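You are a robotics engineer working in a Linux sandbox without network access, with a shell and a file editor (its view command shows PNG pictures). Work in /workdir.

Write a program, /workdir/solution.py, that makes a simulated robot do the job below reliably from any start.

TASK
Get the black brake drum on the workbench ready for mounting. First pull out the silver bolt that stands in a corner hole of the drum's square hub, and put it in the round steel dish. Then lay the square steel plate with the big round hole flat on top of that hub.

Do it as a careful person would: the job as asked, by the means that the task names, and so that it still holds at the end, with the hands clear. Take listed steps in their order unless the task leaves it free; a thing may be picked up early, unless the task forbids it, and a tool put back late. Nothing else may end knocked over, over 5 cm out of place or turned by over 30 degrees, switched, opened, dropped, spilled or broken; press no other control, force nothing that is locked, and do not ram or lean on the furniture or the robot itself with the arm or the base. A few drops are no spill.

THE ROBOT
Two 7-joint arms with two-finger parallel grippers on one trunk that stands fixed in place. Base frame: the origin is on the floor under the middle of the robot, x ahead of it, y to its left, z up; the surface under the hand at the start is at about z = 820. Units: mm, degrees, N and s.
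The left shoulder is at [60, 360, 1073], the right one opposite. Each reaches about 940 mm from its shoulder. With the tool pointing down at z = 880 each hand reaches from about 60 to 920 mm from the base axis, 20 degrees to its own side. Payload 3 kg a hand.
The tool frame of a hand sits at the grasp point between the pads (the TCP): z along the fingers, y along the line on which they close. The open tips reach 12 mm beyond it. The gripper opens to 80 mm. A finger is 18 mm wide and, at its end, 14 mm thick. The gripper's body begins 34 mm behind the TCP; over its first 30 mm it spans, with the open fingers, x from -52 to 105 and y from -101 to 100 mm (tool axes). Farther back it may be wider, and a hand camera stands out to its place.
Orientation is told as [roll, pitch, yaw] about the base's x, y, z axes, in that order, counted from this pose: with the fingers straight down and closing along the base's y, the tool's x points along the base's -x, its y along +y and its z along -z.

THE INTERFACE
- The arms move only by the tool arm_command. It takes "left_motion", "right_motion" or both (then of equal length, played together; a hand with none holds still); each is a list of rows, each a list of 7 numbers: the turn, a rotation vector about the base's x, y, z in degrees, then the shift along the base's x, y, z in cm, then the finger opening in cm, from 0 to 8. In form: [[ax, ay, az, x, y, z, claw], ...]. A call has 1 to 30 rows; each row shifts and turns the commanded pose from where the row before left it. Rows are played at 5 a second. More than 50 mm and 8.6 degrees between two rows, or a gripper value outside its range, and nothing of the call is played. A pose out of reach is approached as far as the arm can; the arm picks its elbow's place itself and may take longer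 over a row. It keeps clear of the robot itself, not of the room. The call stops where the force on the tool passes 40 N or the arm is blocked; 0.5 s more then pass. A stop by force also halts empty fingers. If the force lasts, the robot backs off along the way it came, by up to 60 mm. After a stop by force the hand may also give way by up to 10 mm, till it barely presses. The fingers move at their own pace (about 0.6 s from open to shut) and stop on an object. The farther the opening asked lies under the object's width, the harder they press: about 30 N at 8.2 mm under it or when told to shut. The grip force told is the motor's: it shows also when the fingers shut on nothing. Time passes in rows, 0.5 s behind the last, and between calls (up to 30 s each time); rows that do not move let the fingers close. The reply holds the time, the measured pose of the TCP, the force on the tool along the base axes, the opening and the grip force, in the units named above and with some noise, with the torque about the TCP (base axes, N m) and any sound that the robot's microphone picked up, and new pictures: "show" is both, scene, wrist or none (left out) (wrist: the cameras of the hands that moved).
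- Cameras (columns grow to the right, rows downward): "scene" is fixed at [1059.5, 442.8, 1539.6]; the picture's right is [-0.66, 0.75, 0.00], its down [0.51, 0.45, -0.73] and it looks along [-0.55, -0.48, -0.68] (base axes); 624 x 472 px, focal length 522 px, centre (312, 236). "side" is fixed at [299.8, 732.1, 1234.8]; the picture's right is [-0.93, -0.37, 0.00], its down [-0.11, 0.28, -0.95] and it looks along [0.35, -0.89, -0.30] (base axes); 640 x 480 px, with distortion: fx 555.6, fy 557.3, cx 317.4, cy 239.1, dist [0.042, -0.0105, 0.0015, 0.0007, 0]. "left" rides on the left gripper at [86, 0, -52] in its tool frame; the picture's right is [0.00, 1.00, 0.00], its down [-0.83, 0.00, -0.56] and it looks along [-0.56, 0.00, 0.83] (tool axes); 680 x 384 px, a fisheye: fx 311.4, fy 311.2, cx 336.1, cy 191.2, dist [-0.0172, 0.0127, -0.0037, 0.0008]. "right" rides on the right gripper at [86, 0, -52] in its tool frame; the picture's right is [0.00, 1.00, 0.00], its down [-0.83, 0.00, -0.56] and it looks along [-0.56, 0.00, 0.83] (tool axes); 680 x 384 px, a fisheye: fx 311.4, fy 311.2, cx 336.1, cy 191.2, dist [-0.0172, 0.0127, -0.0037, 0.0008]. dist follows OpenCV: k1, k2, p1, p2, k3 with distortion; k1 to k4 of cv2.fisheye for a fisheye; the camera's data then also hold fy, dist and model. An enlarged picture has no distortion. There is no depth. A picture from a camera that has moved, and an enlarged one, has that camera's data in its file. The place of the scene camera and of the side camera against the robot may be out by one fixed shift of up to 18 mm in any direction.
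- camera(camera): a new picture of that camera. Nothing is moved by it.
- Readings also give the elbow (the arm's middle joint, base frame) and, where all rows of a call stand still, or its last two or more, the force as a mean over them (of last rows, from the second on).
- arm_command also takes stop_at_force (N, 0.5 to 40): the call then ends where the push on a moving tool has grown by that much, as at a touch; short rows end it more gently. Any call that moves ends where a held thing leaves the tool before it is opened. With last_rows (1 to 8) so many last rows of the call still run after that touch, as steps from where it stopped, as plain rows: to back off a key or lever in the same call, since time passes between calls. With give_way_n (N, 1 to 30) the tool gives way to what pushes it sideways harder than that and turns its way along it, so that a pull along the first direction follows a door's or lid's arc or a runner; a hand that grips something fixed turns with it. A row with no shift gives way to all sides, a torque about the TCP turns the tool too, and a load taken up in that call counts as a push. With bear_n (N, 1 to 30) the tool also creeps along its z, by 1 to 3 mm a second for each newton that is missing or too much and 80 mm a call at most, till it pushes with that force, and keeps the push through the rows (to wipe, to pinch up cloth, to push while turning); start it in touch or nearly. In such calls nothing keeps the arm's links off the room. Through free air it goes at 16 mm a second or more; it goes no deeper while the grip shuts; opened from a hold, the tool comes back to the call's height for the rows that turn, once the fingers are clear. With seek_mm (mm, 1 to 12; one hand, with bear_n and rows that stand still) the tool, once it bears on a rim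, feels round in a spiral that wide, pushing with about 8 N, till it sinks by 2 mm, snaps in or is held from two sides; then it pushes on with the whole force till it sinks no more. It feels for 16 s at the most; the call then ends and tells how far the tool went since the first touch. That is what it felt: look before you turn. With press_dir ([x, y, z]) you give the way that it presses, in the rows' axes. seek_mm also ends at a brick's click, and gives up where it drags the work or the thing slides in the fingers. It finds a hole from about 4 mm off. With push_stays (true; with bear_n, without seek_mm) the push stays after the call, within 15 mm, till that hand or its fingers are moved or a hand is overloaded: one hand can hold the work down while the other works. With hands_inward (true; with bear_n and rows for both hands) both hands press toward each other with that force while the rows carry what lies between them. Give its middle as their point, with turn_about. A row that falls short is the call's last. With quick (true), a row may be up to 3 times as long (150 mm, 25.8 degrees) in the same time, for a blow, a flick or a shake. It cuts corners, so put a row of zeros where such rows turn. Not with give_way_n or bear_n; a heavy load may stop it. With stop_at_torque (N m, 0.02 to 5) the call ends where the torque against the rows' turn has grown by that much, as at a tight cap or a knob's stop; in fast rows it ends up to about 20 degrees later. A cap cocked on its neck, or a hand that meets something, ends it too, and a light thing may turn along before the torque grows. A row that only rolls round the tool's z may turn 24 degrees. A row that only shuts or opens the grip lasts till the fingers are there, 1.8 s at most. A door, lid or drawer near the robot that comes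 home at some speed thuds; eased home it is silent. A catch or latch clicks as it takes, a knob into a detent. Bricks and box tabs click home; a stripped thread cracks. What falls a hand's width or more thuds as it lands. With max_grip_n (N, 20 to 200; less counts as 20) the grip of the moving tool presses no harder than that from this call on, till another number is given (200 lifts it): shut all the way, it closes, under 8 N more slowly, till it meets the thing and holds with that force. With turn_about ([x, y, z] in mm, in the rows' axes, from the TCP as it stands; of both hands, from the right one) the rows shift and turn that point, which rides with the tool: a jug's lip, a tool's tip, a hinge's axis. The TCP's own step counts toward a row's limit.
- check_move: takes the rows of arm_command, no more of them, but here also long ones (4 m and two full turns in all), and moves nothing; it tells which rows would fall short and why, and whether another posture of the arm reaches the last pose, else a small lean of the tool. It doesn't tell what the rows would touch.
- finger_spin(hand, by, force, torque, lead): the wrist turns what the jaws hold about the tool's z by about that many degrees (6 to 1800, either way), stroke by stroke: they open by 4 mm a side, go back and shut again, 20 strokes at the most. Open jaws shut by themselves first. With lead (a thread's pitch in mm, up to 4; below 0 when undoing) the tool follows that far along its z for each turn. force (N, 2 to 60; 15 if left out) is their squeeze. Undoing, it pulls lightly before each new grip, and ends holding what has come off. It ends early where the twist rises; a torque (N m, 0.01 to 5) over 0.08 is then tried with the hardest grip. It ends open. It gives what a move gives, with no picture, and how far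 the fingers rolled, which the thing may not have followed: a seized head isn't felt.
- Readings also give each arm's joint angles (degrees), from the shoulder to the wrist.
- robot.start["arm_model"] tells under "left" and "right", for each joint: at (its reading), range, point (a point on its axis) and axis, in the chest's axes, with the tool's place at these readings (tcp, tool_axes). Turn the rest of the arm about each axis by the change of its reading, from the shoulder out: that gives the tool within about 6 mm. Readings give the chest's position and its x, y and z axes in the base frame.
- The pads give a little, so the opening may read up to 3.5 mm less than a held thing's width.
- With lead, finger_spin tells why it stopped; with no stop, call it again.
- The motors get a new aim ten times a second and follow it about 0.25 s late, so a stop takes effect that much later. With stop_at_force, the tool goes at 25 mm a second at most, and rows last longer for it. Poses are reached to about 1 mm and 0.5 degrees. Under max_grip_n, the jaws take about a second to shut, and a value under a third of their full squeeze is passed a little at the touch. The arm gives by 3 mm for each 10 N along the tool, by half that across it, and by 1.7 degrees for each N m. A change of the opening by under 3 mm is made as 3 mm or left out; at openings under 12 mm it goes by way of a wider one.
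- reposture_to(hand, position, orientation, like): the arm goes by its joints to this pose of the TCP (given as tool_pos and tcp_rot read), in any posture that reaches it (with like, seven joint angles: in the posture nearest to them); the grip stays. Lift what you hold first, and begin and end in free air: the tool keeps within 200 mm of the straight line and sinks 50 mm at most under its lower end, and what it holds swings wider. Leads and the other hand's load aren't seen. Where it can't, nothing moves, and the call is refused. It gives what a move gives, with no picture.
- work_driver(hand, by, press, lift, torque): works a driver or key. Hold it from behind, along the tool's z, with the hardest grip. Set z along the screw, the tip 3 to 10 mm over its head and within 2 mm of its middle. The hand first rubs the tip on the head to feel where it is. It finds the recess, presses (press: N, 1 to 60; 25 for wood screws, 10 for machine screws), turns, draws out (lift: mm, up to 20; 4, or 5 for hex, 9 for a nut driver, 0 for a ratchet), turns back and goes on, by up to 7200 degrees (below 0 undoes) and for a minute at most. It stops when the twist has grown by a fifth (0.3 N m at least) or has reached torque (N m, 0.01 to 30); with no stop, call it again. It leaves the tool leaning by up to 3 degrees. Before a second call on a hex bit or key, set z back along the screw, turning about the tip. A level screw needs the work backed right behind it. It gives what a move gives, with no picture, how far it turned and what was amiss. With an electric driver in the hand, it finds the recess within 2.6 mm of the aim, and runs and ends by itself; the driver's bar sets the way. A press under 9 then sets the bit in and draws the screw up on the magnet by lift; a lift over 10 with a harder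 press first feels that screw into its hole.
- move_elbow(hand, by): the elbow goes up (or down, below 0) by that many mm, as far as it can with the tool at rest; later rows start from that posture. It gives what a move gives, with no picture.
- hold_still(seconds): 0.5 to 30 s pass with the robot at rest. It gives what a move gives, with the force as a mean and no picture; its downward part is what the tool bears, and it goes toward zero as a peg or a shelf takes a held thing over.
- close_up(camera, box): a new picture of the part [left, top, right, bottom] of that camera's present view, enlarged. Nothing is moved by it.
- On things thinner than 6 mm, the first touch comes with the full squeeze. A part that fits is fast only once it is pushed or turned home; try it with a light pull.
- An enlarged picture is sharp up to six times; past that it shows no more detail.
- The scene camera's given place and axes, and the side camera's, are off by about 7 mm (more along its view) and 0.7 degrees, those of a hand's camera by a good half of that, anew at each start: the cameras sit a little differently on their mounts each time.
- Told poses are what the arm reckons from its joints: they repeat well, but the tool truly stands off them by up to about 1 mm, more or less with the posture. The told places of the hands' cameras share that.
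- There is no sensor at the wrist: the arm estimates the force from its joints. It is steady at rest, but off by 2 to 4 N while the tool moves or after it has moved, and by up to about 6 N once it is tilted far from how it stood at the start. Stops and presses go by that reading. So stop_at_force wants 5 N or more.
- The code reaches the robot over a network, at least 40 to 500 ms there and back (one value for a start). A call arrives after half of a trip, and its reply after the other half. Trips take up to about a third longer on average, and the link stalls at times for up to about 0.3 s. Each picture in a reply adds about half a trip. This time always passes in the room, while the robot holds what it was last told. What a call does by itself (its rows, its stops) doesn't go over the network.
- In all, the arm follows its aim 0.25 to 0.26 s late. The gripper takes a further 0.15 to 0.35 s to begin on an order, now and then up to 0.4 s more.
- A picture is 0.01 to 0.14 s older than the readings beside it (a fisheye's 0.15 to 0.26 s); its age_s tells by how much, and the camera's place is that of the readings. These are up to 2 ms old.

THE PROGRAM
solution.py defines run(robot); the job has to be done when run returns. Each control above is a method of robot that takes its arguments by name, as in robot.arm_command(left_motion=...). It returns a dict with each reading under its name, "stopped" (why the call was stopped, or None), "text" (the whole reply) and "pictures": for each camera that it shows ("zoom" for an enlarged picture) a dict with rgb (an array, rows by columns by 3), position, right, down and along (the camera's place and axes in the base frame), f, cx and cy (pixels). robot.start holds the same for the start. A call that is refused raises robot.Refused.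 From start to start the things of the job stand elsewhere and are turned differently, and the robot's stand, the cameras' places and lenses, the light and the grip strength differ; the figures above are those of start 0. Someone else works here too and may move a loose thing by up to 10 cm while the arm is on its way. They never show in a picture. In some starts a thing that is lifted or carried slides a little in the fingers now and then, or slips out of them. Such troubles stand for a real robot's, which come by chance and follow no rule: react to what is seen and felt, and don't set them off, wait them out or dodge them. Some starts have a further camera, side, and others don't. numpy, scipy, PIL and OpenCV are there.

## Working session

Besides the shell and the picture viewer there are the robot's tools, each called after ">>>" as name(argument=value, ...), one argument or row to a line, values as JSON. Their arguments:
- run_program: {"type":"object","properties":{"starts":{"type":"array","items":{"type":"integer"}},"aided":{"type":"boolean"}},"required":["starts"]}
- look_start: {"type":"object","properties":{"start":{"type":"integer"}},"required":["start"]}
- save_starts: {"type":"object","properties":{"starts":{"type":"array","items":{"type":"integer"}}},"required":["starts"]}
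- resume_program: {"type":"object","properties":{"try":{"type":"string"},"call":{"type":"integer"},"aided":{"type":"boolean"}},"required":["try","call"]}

Start 0 reads:
time: 0.0
left_tool_pos: [503.3, 239.9, 1209.6]
left_tcp_rot: [0.0, 0.0, 0.0]
left_wrist_force: [0.0, 0.0, 0.0]
left_ft_torque: [0.0, 0.0, 0.0]
left_width: 80.0
left_grip_force: 0.0
left_joint angles: [7.2, -18.5, 6.8, 117.9, 2.2, 80.5, 13.3]
left_elbow: [36.0, 352.9, 1398.8]
right_tool_pos: [554.3, -262.0, 1182.1]
right_tcp_rot: [0.0, 0.0, 0.0]
right_wrist_force: [0.0, 0.0, 0.0]
right_ft_torque: [0.0, 0.0, 0.0]
right_width: 80.0
right_grip_force: 0.1
right_joint angles: [5.7, -10.6, 5.1, 114.1, 1.0, 76.5, 10.4]
right_elbow: [82.0, -351.1, 1398.9]
chest position: [0.1, 0.1, 1073.0]
chest axes: [[1.0, 0.0, 0.0], [0.0, 1.0, 0.0], [0.0, 0.0, 1.0]]
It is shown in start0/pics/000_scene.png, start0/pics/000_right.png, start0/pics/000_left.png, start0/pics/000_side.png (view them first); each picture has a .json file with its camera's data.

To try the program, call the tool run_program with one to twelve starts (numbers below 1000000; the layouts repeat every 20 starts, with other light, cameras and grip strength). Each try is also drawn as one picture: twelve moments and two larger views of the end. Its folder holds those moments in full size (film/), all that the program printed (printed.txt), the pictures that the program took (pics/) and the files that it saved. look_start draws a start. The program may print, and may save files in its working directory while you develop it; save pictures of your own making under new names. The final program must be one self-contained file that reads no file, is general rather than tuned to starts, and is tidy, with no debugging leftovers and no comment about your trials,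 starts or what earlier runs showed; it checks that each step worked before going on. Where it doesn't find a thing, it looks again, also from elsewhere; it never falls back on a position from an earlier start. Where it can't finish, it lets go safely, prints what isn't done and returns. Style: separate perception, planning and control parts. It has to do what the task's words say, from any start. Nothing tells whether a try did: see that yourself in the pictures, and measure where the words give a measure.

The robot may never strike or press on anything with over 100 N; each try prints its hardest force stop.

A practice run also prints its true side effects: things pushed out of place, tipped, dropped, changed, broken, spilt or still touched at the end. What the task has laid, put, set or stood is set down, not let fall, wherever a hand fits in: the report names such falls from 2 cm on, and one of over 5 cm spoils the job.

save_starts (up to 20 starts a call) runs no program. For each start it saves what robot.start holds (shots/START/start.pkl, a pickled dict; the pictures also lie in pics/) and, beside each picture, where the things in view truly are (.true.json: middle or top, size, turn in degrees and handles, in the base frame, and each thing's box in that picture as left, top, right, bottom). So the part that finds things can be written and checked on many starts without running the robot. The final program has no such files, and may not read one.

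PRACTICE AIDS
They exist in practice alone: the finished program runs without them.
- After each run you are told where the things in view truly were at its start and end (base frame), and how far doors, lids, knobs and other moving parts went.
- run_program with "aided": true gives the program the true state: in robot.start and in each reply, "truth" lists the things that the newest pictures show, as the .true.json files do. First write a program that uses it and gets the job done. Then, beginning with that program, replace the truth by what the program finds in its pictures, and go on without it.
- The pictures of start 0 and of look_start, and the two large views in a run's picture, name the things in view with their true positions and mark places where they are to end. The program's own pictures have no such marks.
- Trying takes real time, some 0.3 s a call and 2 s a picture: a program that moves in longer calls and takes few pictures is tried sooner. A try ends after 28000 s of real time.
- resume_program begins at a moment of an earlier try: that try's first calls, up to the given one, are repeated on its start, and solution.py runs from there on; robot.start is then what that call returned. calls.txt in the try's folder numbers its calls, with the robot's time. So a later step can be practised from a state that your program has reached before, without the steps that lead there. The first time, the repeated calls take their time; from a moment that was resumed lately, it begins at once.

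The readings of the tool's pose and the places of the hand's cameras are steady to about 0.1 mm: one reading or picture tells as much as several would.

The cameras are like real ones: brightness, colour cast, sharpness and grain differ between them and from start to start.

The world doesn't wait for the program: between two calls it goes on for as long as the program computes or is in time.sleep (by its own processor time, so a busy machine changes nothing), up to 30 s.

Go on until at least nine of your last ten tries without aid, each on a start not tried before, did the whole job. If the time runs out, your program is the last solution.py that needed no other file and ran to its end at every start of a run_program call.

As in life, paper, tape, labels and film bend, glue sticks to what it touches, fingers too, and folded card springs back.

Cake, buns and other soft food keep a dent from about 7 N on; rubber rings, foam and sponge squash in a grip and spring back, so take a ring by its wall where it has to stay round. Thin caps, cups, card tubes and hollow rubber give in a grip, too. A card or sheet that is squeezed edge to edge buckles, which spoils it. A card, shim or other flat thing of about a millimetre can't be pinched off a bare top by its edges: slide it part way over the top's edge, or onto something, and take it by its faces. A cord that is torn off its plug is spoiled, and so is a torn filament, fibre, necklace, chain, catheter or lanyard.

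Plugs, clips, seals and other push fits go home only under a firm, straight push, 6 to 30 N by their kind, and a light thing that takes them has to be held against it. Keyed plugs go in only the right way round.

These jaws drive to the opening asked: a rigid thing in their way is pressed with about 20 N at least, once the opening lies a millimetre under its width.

```bash
cd /workdir; ls -laR . | head -50; cat start0/pics/*.json; nproc; free -g; python3 -V; pip list 2>/dev/null
```

```text
.:
total 16
drwxr-xr-x  4 agent agent 4096 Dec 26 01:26 .
drwxr-xr-x 22 root  root  4096 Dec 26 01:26 ..
drwxr-xr-x  2 agent agent 4096 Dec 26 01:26 pics
drwxr-xr-x  3 agent agent 4096 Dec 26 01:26 start0

./pics:
total 8
drwxr-xr-x 2 agent agent 4096 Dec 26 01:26 .
drwxr-xr-x 4 agent agent 4096 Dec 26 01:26 ..

./start0:
total 12
drwxr-xr-x 3 agent agent 4096 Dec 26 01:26 .
drwxr-xr-x 4 agent agent 4096 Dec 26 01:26 ..
drwxr-xr-x 2 agent agent 4096 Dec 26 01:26 pics

./start0/pics:
total 1568
drwxr-xr-x 2 agent agent   4096 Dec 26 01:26 .
drwxr-xr-x 3 agent agent   4096 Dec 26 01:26 ..
-rw-r--r-- 1 agent agent    270 Jan  1  1970 000_left.json
-rw-r--r-- 1 agent agent 377333 Jan  1  1970 000_left.png
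-rw-r--r-- 1 agent agent    271 Jan  1  1970 000_right.json
-rw-r--r-- 1 agent agent 338318 Jan  1  1970 000_right.png
-rw-r--r-- 1 agent agent    195 Jan  1  1970 000_scene.json
-rw-r--r-- 1 agent agent 398819 Jan  1  1970 000_scene.png
-rw-r--r-- 1 agent agent    273 Jan  1  1970 000_side.json
-rw-r--r-- 1 agent agent 458399 Jan  1  1970 000_side.png
{"position": [417.2, 238.7, 1259.9], "right": [-0.0011, 1.0, 0.002], "down": [0.8262, -0.0002, 0.5633], "along": [0.5633, 0.0022, -0.8263], "f": 311.4, "cx": 336.1, "cy": 191.2, "fy": 311.2, "dist": [-0.0172, 0.0127, -0.0037, 0.0008], "model": "fisheye", "age_s": 0.201}{"position": [468.0, -262.5, 1233.3], "right": [-0.0013, 1.0, 0.002], "down": [0.8263, -0.0001, 0.5631], "along": [0.5631, 0.0024, -0.8263], "f": 311.4, "cx": 336.1, "cy": 191.2, "fy": 311.2, "dist": [-0.0172, 0.0127, -0.0037, 0.0008], "model": "fisheye", "age_s": 0.194}{"position": [1059.5, 442.8, 1539.6], "right": [-0.658, 0.753, 0.0], "down": [0.5123, 0.4477, -0.7329], "along": [-0.5519, -0.4822, -0.6804], "f": 522.1, "cx": 312.0, "cy": 236.0, "age_s": 0.098}{"position": [299.8, 732.1, 1234.8], "right": [-0.9308, -0.3656, 0.0], "down": [-0.1093, 0.2783, -0.9542], "along": [0.3489, -0.8882, -0.299], "f": 555.6, "cx": 317.4, "cy": 239.1, "fy": 557.3, "dist": [0.042, -0.0105, 0.0015, 0.0007, 0], "model": "radial", "age_s": 0.121}2
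               total        used        free      shared  buff/cache   available
Mem:               3           0           3           0           0           3
Swap:              0           0           0
Python 3.13.15
```

View /workdir/start0/pics/000_scene.png

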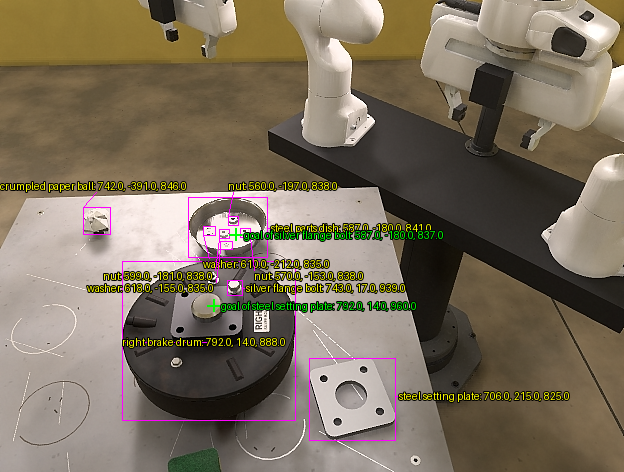

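View /workdir/start0/pics/000_right.png

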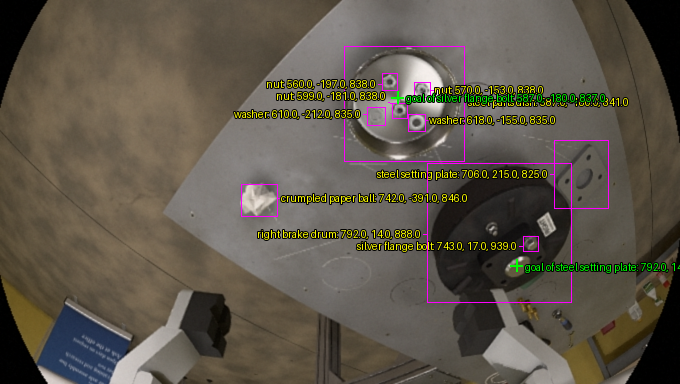

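View /workdir/start0/pics/000_left.png

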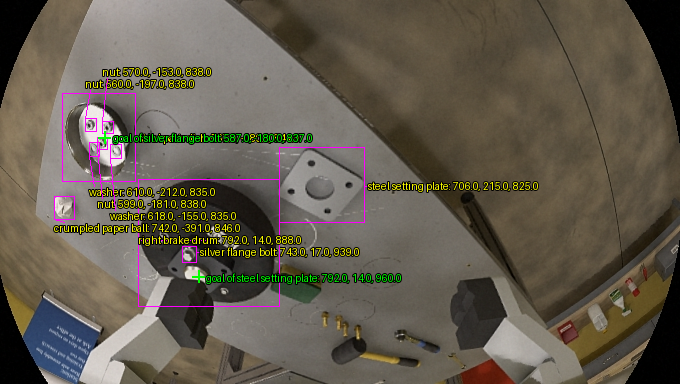

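View /workdir/start0/pics/000_side.png

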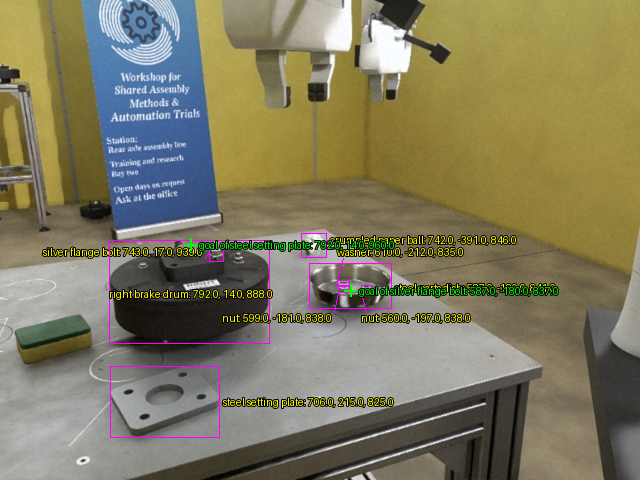

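>>> save_starts(
  starts=[0,1,2,3,4,5,6,7,8,9,10,11,12,13,14,15,16,17,18,19],
)

```text
shots/0: start.pkl, pics/000_scene.true.json, pics/000_right.true.json, pics/000_left.true.json, pics/000_side.true.json
shots/1: start.pkl, pics/000_scene.true.json, pics/000_right.true.json, pics/000_left.true.json, pics/000_side.true.json
shots/2: start.pkl, pics/000_scene.true.json, pics/000_right.true.json, pics/000_left.true.json, pics/000_side.true.json
shots/3: start.pkl, pics/000_scene.true.json, pics/000_right.true.json, pics/000_left.true.json, pics/000_side.true.json
shots/4: start.pkl, pics/000_scene.true.json, pics/000_right.true.json, pics/000_left.true.json, pics/000_side.true.json
shots/5: start.pkl, pics/000_scene.true.json, pics/000_right.true.json, pics/000_left.true.json, pics/000_side.true.json
shots/6: start.pkl, pics/000_scene.true.json, pics/000_right.true.json, pics/000_left.true.json, pics/000_side.true.json
shots/7: start.pkl, pics/000_scene.true.json, pics/000_right.true.json, pics/000_left.true.json, pics/000_side.true.json
shots/8: start.pkl, pics/000_scene.true.json, pics/000_right.true.json, pics/000_left.true.json, pics/000_side.true.json
shots/9: start.pkl, pics/000_scene.true.json, pics/000_right.true.json, pics/000_left.true.json, pics/000_side.true.json
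shots/10: start.pkl, pics/000_scene.true.json, pics/000_right.true.json, pics/000_left.true.json, pics/000_side.true.json
shots/11: start.pkl, pics/000_scene.true.json, pics/000_right.true.json, pics/000_left.true.json, pics/000_side.true.json
shots/12: start.pkl, pics/000_scene.true.json, pics/000_right.true.json, pics/000_left.true.json, pics/000_side.true.json
shots/13: start.pkl, pics/000_scene.true.json, pics/000_right.true.json, pics/000_left.true.json, pics/000_side.true.json
shots/14: start.pkl, pics/000_scene.true.json, pics/000_right.true.json, pics/000_left.true.json, pics/000_side.true.json
shots/15: start.pkl, pics/000_scene.true.json, pics/000_right.true.json, pics/000_left.true.json, pics/000_side.true.json
shots/16: start.pkl, pics/000_scene.true.json, pics/000_right.true.json, pics/000_left.true.json, pics/000_side.true.json
shots/17: start.pkl, pics/000_scene.true.json, pics/000_right.true.json, pics/000_left.true.json, pics/000_side.true.json
shots/18: start.pkl, pics/000_scene.true.json, pics/000_right.true.json, pics/000_left.true.json, pics/000_side.true.json
shots/19: start.pkl, pics/000_scene.true.json, pics/000_right.true.json, pics/000_left.true.json, pics/000_side.true.json
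```

```bash
cd /workdir; ls shots/0 shots/0/pics; cat shots/0/pics/000_scene.true.json; echo; cat shots/0/pics/000_left.true.json; python3 -c "
import pickle
s=pickle.load(open('shots/0/start.pkl','rb'))
for k,v in s.items():
    if k=='pictures':
        for c,p in v.items(): print(c,{a:(b if a!='rgb' else b.shape) for a,b in p.items()})
    else: print(k,repr(v))
import cv2,scipy,numpy; print(cv2.__version__,scipy.__version__,numpy.__version__)
"
```

```text
shots/0:
pics
start.pkl

shots/0/pics:
000_left.json
000_left.png
000_left.true.json
000_right.json
000_right.png
000_right.true.json
000_scene.json
000_scene.png
000_scene.true.json
000_side.json
000_side.png
000_side.true.json
{"time_s": 0.0, "things": [{"name": "silver flange bolt", "centre": [743.0, 17.0, 939.0], "size": [21.0, 21.0, 41.0], "yaw": -135.0, "tilt": 0, "foot_top_z": [919.0, 960.0], "box": [227, 280, 242, 295]}, {"name": "steel parts dish", "centre": [587.0, -180.0, 841.0], "size": [150.0, 146.0, 42.0], "yaw": -91.0, "tilt": 0, "foot_top_z": [820.0, 862.0], "box": [188, 197, 267, 257]}, {"name": "steel setting plate", "centre": [706.0, 215.0, 825.0], "size": [104.0, 112.0, 10.0], "yaw": -34.0, "tilt": 0, "foot_top_z": [820.0, 830.0], "box": [309, 358, 395, 440]}, {"name": "right brake drum", "centre": [792.0, 14.0, 888.0], "size": [249.0, 249.0, 137.0], "yaw": -135.0, "tilt": 0, "foot_top_z": [820.0, 957.0], "box": [122, 261, 295, 420]}, {"name": "nut", "centre": [560.0, -197.0, 838.0], "size": [19.0, 16.0, 8.0], "yaw": -56.0, "tilt": 0, "foot_top_z": [834.0, 842.0], "box": [228, 216, 238, 225]}, {"name": "washer", "centre": [610.0, -212.0, 835.0], "size": [24.0, 24.0, 3.0], "yaw": -96.0, "tilt": 0, "foot_top_z": [834.0, 837.0], "box": [203, 226, 215, 235]}, {"name": "nut", "centre": [599.0, -181.0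, 838.0], "size": [19.0, 16.0, 8.0], "yaw": -26.0, "tilt": 0, "foot_top_z": [834.0, 842.0], "box": [219, 229, 229, 238]}, {"name": "nut", "centre": [570.0, -153.0, 838.0], "size": [19.0, 16.0, 8.0], "yaw": -86.0, "tilt": 0, "foot_top_z": [834.0, 842.0], "box": [240, 228, 250, 237]}, {"name": "washer", "centre": [618.0, -155.0, 835.0], "size": [24.0, 24.0, 3.0], "yaw": -96.0, "tilt": 0, "foot_top_z": [834.0, 837.0], "box": [220, 241, 232, 249]}, {"name": "crumpled paper ball", "centre": [742.0, -391.0, 846.0], "size": [51.0, 50.0, 52.0], "yaw": -135.0, "tilt": 0, "foot_top_z": [820.0, 872.0], "box": [83, 207, 110, 234]}]}
{"time_s": 0.0, "things": [{"name": "silver flange bolt", "centre": [743.0, 17.0, 939.0], "size": [21.0, 21.0, 41.0], "yaw": -135.0, "tilt": 0, "foot_top_z": [919.0, 960.0], "box": [182, 246, 196, 262]}, {"name": "steel parts dish", "centre": [587.0, -180.0, 841.0], "size": [150.0, 146.0, 42.0], "yaw": -91.0, "tilt": 0, "foot_top_z": [820.0, 862.0], "box": [62, 93, 135, 181]}, {"name": "steel setting plate", "centre": [706.0, 215.0, 825.0], "size": [104.0, 112.0, 10.0], "yaw": -34.0, "tilt": 0, "foot_top_z": [820.0, 830.0], "box": [279, 147, 364, 222]}, {"name": "right brake drum", "centre": [792.0, 14.0, 888.0], "size": [249.0, 249.0, 137.0], "yaw": -135.0, "tilt": 0, "foot_top_z": [820.0, 957.0], "box": [138, 179, 279, 306]}, {"name": "nut", "centre": [560.0, -197.0, 838.0], "size": [19.0, 16.0, 8.0], "yaw": -56.0, "tilt": 0, "foot_top_z": [834.0, 842.0], "box": [85, 118, 96, 131]}, {"name": "washer", "centre": [610.0, -212.0, 835.0], "size": [24.0, 24.0, 3.0], "yaw": -96.0, "tilt": 0, "foot_top_z": [834.0, 837.0], "box": [89, 142, 99, 156]}, {"name": "nut", "centre": [599.0, -181.0, 838.0], "size": [19.0, 16.0, 8.0], "yaw": -26.0, "tilt": 0, "foot_top_z":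 [834.0, 842.0], "box": [97, 137, 107, 149]}, {"name": "nut", "centre": [570.0, -153.0, 838.0], "size": [19.0, 16.0, 8.0], "yaw": -86.0, "tilt": 0, "foot_top_z": [834.0, 842.0], "box": [102, 121, 113, 133]}, {"name": "washer", "centre": [618.0, -155.0, 835.0], "size": [24.0, 24.0, 3.0], "yaw": -96.0, "tilt": 0, "foot_top_z": [834.0, 837.0], "box": [110, 144, 121, 158]}, {"name": "crumpled paper ball", "centre": [742.0, -391.0, 846.0], "size": [51.0, 50.0, 52.0], "yaw": -135.0, "tilt": 0, "foot_top_z": [820.0, 872.0], "box": [54, 196, 74, 219]}]}stopped None
text 'time: 0.0\nleft_tool_pos: [503.3, 239.9, 1209.6]\nleft_tcp_rot: [0.0, 0.0, 0.0]\nleft_wrist_force: [0.0, 0.0, 0.0]\nleft_ft_torque: [0.0, 0.0, 0.0]\nleft_width: 80.0\nleft_grip_force: 0.0\nleft_joint angles: [7.2, -18.5, 6.8, 117.9, 2.2, 80.5, 13.3]\nleft_elbow: [36.0, 352.9, 1398.8]\nright_tool_pos: [554.3, -262.0, 1182.1]\nright_tcp_rot: [0.0, 0.0, 0.0]\nright_wrist_force: [0.0, 0.0, 0.0]\nright_ft_torque: [0.0, 0.0, 0.0]\nright_width: 80.0\nright_grip_force: 0.1\nright_joint angles: [5.7, -10.6, 5.1, 114.1, 1.0, 76.5, 10.4]\nright_elbow: [82.0, -351.1, 1398.9]\nchest position: [0.1, 0.1, 1073.0]\nchest axes: [[1.0, 0.0, 0.0], [0.0, 1.0, 0.0], [0.0, 0.0, 1.0]]'
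time 0.0
left_tool_pos [503.3, 239.9, 1209.6]
left_tcp_rot [0.0, 0.0, 0.0]
left_wrist_force [0.0, 0.0, 0.0]
left_ft_torque [0.0, 0.0, 0.0]
left_width 80.0
left_grip_force 0.0
left_joint angles [7.2, -18.5, 6.8, 117.9, 2.2, 80.5, 13.3]
left_elbow [36.0, 352.9, 1398.8]
right_tool_pos [554.3, -262.0, 1182.1]
right_tcp_rot [0.0, 0.0, 0.0]
right_wrist_force [0.0, 0.0, 0.0]
right_ft_torque [0.0, 0.0, 0.0]
right_width 80.0
right_grip_force 0.1
right_joint angles [5.7, -10.6, 5.1, 114.1, 1.0, 76.5, 10.4]
right_elbow [82.0, -351.1, 1398.9]
chest position [0.1, 0.1, 1073.0]
chest axes [[1.0, 0.0, 0.0], [0.0, 1.0, 0.0], [0.0, 0.0, 1.0]]
scene {'position': array([1059.5,  442.8, 1539.6]), 'right': array([-0.658,  0.753,  0.   ]), 'down': array([ 0.5123,  0.4477, -0.7329]), 'along': array([-0.5519, -0.4822, -0.6804]), 'f': 522.1, 'cx': 312.0, 'cy': 236.0, 'age_s': 0.098, 'rgb': (472, 624, 3)}
right {'position': array([ 468. , -262.5, 1233.3]), 'right': array([-0.0013,  1.    ,  0.002 ]), 'down': array([ 8.263e-01, -1.000e-04,  5.631e-01]), 'along': array([ 0.5631,  0.0024, -0.8263]), 'f': 311.4, 'cx': 336.1, 'cy': 191.2, 'fy': 311.2, 'dist': array([-0.0172,  0.0127, -0.0037,  0.0008]), 'model': 'fisheye', 'age_s': 0.194, 'rgb': (384, 680, 3)}
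left {'position': array([ 417.2,  238.7, 1259.9]), 'right': array([-0.0011,  1.    ,  0.002 ]), 'down': array([ 8.262e-01, -2.000e-04,  5.633e-01]), 'along': array([ 0.5633,  0.0022, -0.8263]), 'f': 311.4, 'cx': 336.1, 'cy': 191.2, 'fy': 311.2, 'dist': array([-0.0172,  0.0127, -0.0037,  0.0008]), 'model': 'fisheye', 'age_s': 0.201, 'rgb': (384, 680, 3)}
side {'position': array([ 299.8,  732.1, 1234.8]), 'right': array([-0.9308, -0.3656,  0.    ]), 'down': array([-0.1093,  0.2783, -0.9542]), 'along': array([ 0.3489, -0.8882, -0.299 ]), 'f': 555.6, 'cx': 317.4, 'cy': 239.1, 'fy': 557.3, 'dist': array([ 0.042 , -0.0105,  0.0015,  0.0007,  0.    ]), 'model': 'radial', 'age_s': 0.121, 'rgb': (480, 640, 3)}
arm_model {'left': {'at': [7.2, -18.48, 6.78, 117.87, 2.19, 80.48, 13.26], 'range': [[-164.0, 164.0], [-99.0, 99.0], [-164.0, 164.0], [6.0, 174.0], [-164.0, 164.0], [-33.0, 179.0], [-209.0, 119.0]], 'point': [[60.0, 360.0, 0.0], [60.0, 360.0, 0.0], [-39.4, 372.6, 299.7], [36.5, 353.2, 325.7], [417.6, 260.0, 343.6], [417.6, 260.0, 343.6], [503.3, 239.8, 236.6]], 'axis': [[0.0, 0.0, -1.0], [0.1253, 0.9921, 0.0], [0.3145, -0.0397, -0.9484], [0.2355, 0.9712, 0.0374], [-0.9599, 0.2264, 0.1651], [0.2295, 0.9733, -0.0002], [-0.0001, 0.0002, 1.0]], 'slides': [False, False, False, False, False, False, False], 'tcp': [503.3, 239.8, 136.6], 'tool_axes': [[-1.0, 0.0001, -0.0001], [0.0001, 1.0, -0.0002], [0.0001, -0.0002, -1.0]]}, 'right': {'at': [5.67, -10.6, 5.06, 114.06, 0.96, 76.49, 10.42], 'range': [[-164.0, 164.0], [-99.0, 99.0], [-164.0, 164.0], [6.0, 174.0], [-164.0, 164.0], [-33.0, 179.0], [-209.0, 119.0]], 'point': [[60.0, -360.0, 0.0], [60.0, -360.0, 0.0], [2.2, -365.7, 310.6], [81.8, -350.5, 325.7], [467.8, -278.1, 316.2], [467.8, -278.1, 316.2], [554.3, -262.2, 209.2]], 'axis':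 [[0.0, 0.0, 1.0], [-0.0988, 0.9951, 0.0], [-0.183, -0.0182, 0.983], [-0.1847, 0.9827, -0.0162], [0.9563, 0.1759, -0.2336], [-0.1809, 0.9835, 0.0001], [0.0, 0.0002, -1.0]], 'slides': [False, False, False, False, False, False, False], 'tcp': [554.3, -262.2, 109.2], 'tool_axes': [[-1.0, -0.0001, 0.0], [-0.0001, 1.0, 0.0002], [0.0, 0.0002, -1.0]]}}
4.12.0 1.16.1 2.3.5
```

```bash
cd /workdir; cat > tab.py <<'E'
import pickle,json,glob,sys
import numpy as np
def truth(i):
    d={}
    for f in glob.glob(f'shots/{i}/pics/*.true.json'):
        for t in json.load(open(f))['things']:
            d[(t['name'],tuple(t['centre']))]=t
    return list(d.values())
if __name__=='__main__':
  for i in range(20):
    s=pickle.load(open(f'shots/{i}/start.pkl','rb'))
    print('==',i,list(s['pictures']),s['left_tool_pos'],s['right_tool_pos'],s['left_tcp_rot'],s['chest position'],s['pictures']['scene']['position'],s['pictures']['scene']['f'],s['pictures']['scene']['rgb'].shape,s['pictures']['left']['rgb'].shape,s['pictures']['left']['f'])
    for t in truth(i):
        if t['name'] in('nut','washer'): continue
        print('   ',t['name'],t['centre'],t['size'],t['yaw'],t['foot_top_z'])
    print('    small',[t['name'][0] for t in truth(i) if t['name'] in('nut','washer')])
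E
python3 tab.py
```

```text
== 0 ['scene', 'right', 'left', 'side'] [503.3, 239.9, 1209.6] [554.3, -262.0, 1182.1] [0.0, 0.0, 0.0] [0.1, 0.1, 1073.0] [1059.5  442.8 1539.6] 522.1 (472, 624, 3) (384, 680, 3) 311.4
    silver flange bolt [743.0, 17.0, 939.0] [21.0, 21.0, 41.0] -135.0 [919.0, 960.0]
    steel parts dish [587.0, -180.0, 841.0] [150.0, 146.0, 42.0] -91.0 [820.0, 862.0]
    steel setting plate [706.0, 215.0, 825.0] [104.0, 112.0, 10.0] -34.0 [820.0, 830.0]
    right brake drum [792.0, 14.0, 888.0] [249.0, 249.0, 137.0] -135.0 [820.0, 957.0]
    crumpled paper ball [742.0, -391.0, 846.0] [51.0, 50.0, 52.0] -135.0 [820.0, 872.0]
    small ['n', 'w', 'n', 'n', 'w']
== 1 ['scene', 'right', 'left', 'side'] [546.3, 145.5, 1161.6] [431.2, -287.3, 1209.9] [0.0, 0.1, 0.0] [0.1, 0.1, 1073.0] [1242.7 -508.7 1631.6] 578.6 (472, 624, 3) (384, 680, 3) 311.4
    silver flange bolt [750.0, -296.0, 939.0] [21.0, 21.0, 41.0] 159.0 [919.0, 960.0]
    steel parts dish [438.0, -69.0, 841.0] [150.0, 146.0, 42.0] 86.0 [820.0, 862.0]
    steel setting plate [697.0, 173.0, 825.0] [104.0, 112.0, 10.0] -58.0 [820.0, 830.0]
    right brake drum [767.0, -342.0, 888.0] [249.0, 249.0, 137.0] 159.0 [820.0, 957.0]
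    small ['n', 'w', 'n', 'n', 'w']
== 2 ['scene', 'right', 'left', 'side'] [557.7, 186.5, 1190.4] [500.5, -208.9, 1140.0] [0.0, 0.0, 0.0] [-0.1, -0.2, 1073.0] [1159.2   53.1 1623.6] 648.4 (472, 624, 3) (384, 680, 3) 311.4
    silver flange bolt [708.0, -89.0, 939.0] [21.0, 21.0, 41.0] -135.0 [919.0, 960.0]
    steel parts dish [504.0, -182.0, 841.0] [150.0, 146.0, 42.0] -162.0 [820.0, 862.0]
    steel setting plate [663.0, 197.0, 825.0] [104.0, 112.0, 10.0] 66.0 [820.0, 830.0]
    right brake drum [757.0, -92.0, 888.0] [249.0, 249.0, 137.0] -135.0 [820.0, 957.0]
    small ['n', 'w', 'n', 'w', 'n']
== 3 ['scene', 'right', 'left', 'side'] [579.2, 390.3, 1149.2] [662.1, -207.6, 1159.5] [0.0, 0.0, 0.1] [-0.2, -0.0, 1073.1] [1288.5   86.5 1761. ] 601.0 (472, 624, 3) (384, 680, 3) 311.4
    silver flange bolt [725.0, 99.0, 939.0] [21.0, 21.0, 41.0] 41.0 [919.0, 960.0]
    steel parts dish [610.0, -292.0, 841.0] [150.0, 146.0, 42.0] 102.0 [820.0, 862.0]
    steel setting plate [892.0, 365.0, 825.0] [104.0, 112.0, 10.0] -91.0 [820.0, 830.0]
    right brake drum [676.0, 105.0, 888.0] [249.0, 249.0, 137.0] 41.0 [820.0, 957.0]
    crumpled paper ball [742.0, -461.0, 846.0] [51.0, 50.0, 52.0] -135.0 [820.0, 872.0]
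    small ['n', 'n', 'w', 'n', 'w']
== 4 ['scene', 'right', 'left', 'side'] [564.3, 188.1, 1184.0] [575.7, -232.7, 1145.7] [0.0, 0.0, 0.1] [-0.2, -0.0, 1073.2] [1103.5  727.  1536.5] 473.0 (472, 624, 3) (384, 680, 3) 311.4
    silver flange bolt [710.0, -152.0, 939.0] [21.0, 21.0, 41.0] -50.0 [919.0, 960.0]
    steel parts dish [394.0, -18.0, 841.0] [150.0, 146.0, 42.0] 133.0 [820.0, 862.0]
    steel setting plate [897.0, 306.0, 825.0] [104.0, 112.0, 10.0] -118.0 [820.0, 830.0]
    right brake drum [718.0, -104.0, 888.0] [249.0, 249.0, 137.0] -50.0 [820.0, 957.0]
    crumpled paper ball [706.0, -426.0, 846.0] [51.0, 50.0, 52.0] -135.0 [820.0, 872.0]
    small ['n', 'w', 'n', 'n', 'w']
== 5 ['scene', 'right', 'left', 'side'] [498.6, 220.6, 1232.3] [488.3, -166.9, 1238.0] [0.0, 0.0, 0.0] [-0.2, -0.0, 1073.0] [1285.1  545.3 1553.6] 469.2 (472, 624, 3) (384, 680, 3) 311.4
    silver flange bolt [711.0, -111.0, 939.0] [21.0, 21.0, 41.0] -138.0 [919.0, 960.0]
    steel parts dish [532.0, 21.0, 841.0] [150.0, 146.0, 42.0] 123.0 [820.0, 862.0]
    steel setting plate [842.0, 377.0, 825.0] [104.0, 112.0, 10.0] 160.0 [820.0, 830.0]
    right brake drum [759.0, -116.0, 888.0] [249.0, 249.0, 137.0] -137.0 [820.0, 957.0]
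    small ['w', 'n', 'w', 'n', 'n']
== 6 ['scene', 'right', 'left', 'side'] [372.8, 519.2, 1217.5] [484.8, 15.4, 1181.9] [0.0, 0.0, 0.0] [0.1, -0.1, 1073.0] [ 900.6 1155.4 1676.8] 648.4 (472, 624, 3) (384, 680, 3) 311.4
    silver flange bolt [669.0, 321.0, 939.0] [21.0, 21.0, 41.0] 1.0 [919.0, 960.0]
    steel parts dish [552.0, 111.0, 841.0] [150.0, 146.0, 42.0] -149.0 [820.0, 862.0]
    steel setting plate [367.0, 502.0, 825.0] [104.0, 112.0, 10.0] 23.0 [820.0, 830.0]
    right brake drum [636.0, 357.0, 888.0] [249.0, 249.0, 137.0] 1.0 [820.0, 957.0]Traceback (most recent call last):
  File "/workdir/tab.py", line 15, in <module>
    print('   ',t['name'],t['centre'],t['size'],t['yaw'],t['foot_top_z'])
                                      ~^^^^^^^^
KeyError: 'size'
```

```bash
cd /workdir; mkdir -p v; cat > mont.py <<'E'
import cv2,numpy as np,sys
def mont(ims,cols,out,scale=1.0,labels=None):
    h=max(i.shape[0] for i in ims);w=max(i.shape[1] for i in ims)
    rows=(len(ims)+cols-1)//cols
    M=np.zeros((rows*h,cols*w,3),np.uint8)
    for k,i in enumerate(ims):
        if i.ndim==2: i=cv2.cvtColor(i,cv2.COLOR_GRAY2BGR)
        i=i.copy()
        if labels: cv2.putText(i,str(labels[k]),(4,16),0,0.55,(0,255,255),2)
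        M[k//cols*h:k//cols*h+i.shape[0],k%cols*w:k%cols*w+i.shape[1]]=i
    if scale!=1: M=cv2.resize(M,None,fx=scale,fy=scale,interpolation=cv2.INTER_AREA if scale<1 else cv2.INTER_CUBIC)
    cv2.imwrite(out,M)
if __name__=='__main__':
    mont([cv2.imread(f) for f in sys.argv[4:]],int(sys.argv[2]),sys.argv[1],float(sys.argv[3]),[f.split('/')[-1][:-4] for f in sys.argv[4:]])
E
python3 -c "
from mont import *
for a in (0,10):
  mont([cv2.imread(f'shots/{i}/pics/000_scene.png') for i in range(a,a+10)],4,f'v/sc{a}.png',0.75,list(range(a,a+10)))
"
```

```text
(no output)
```

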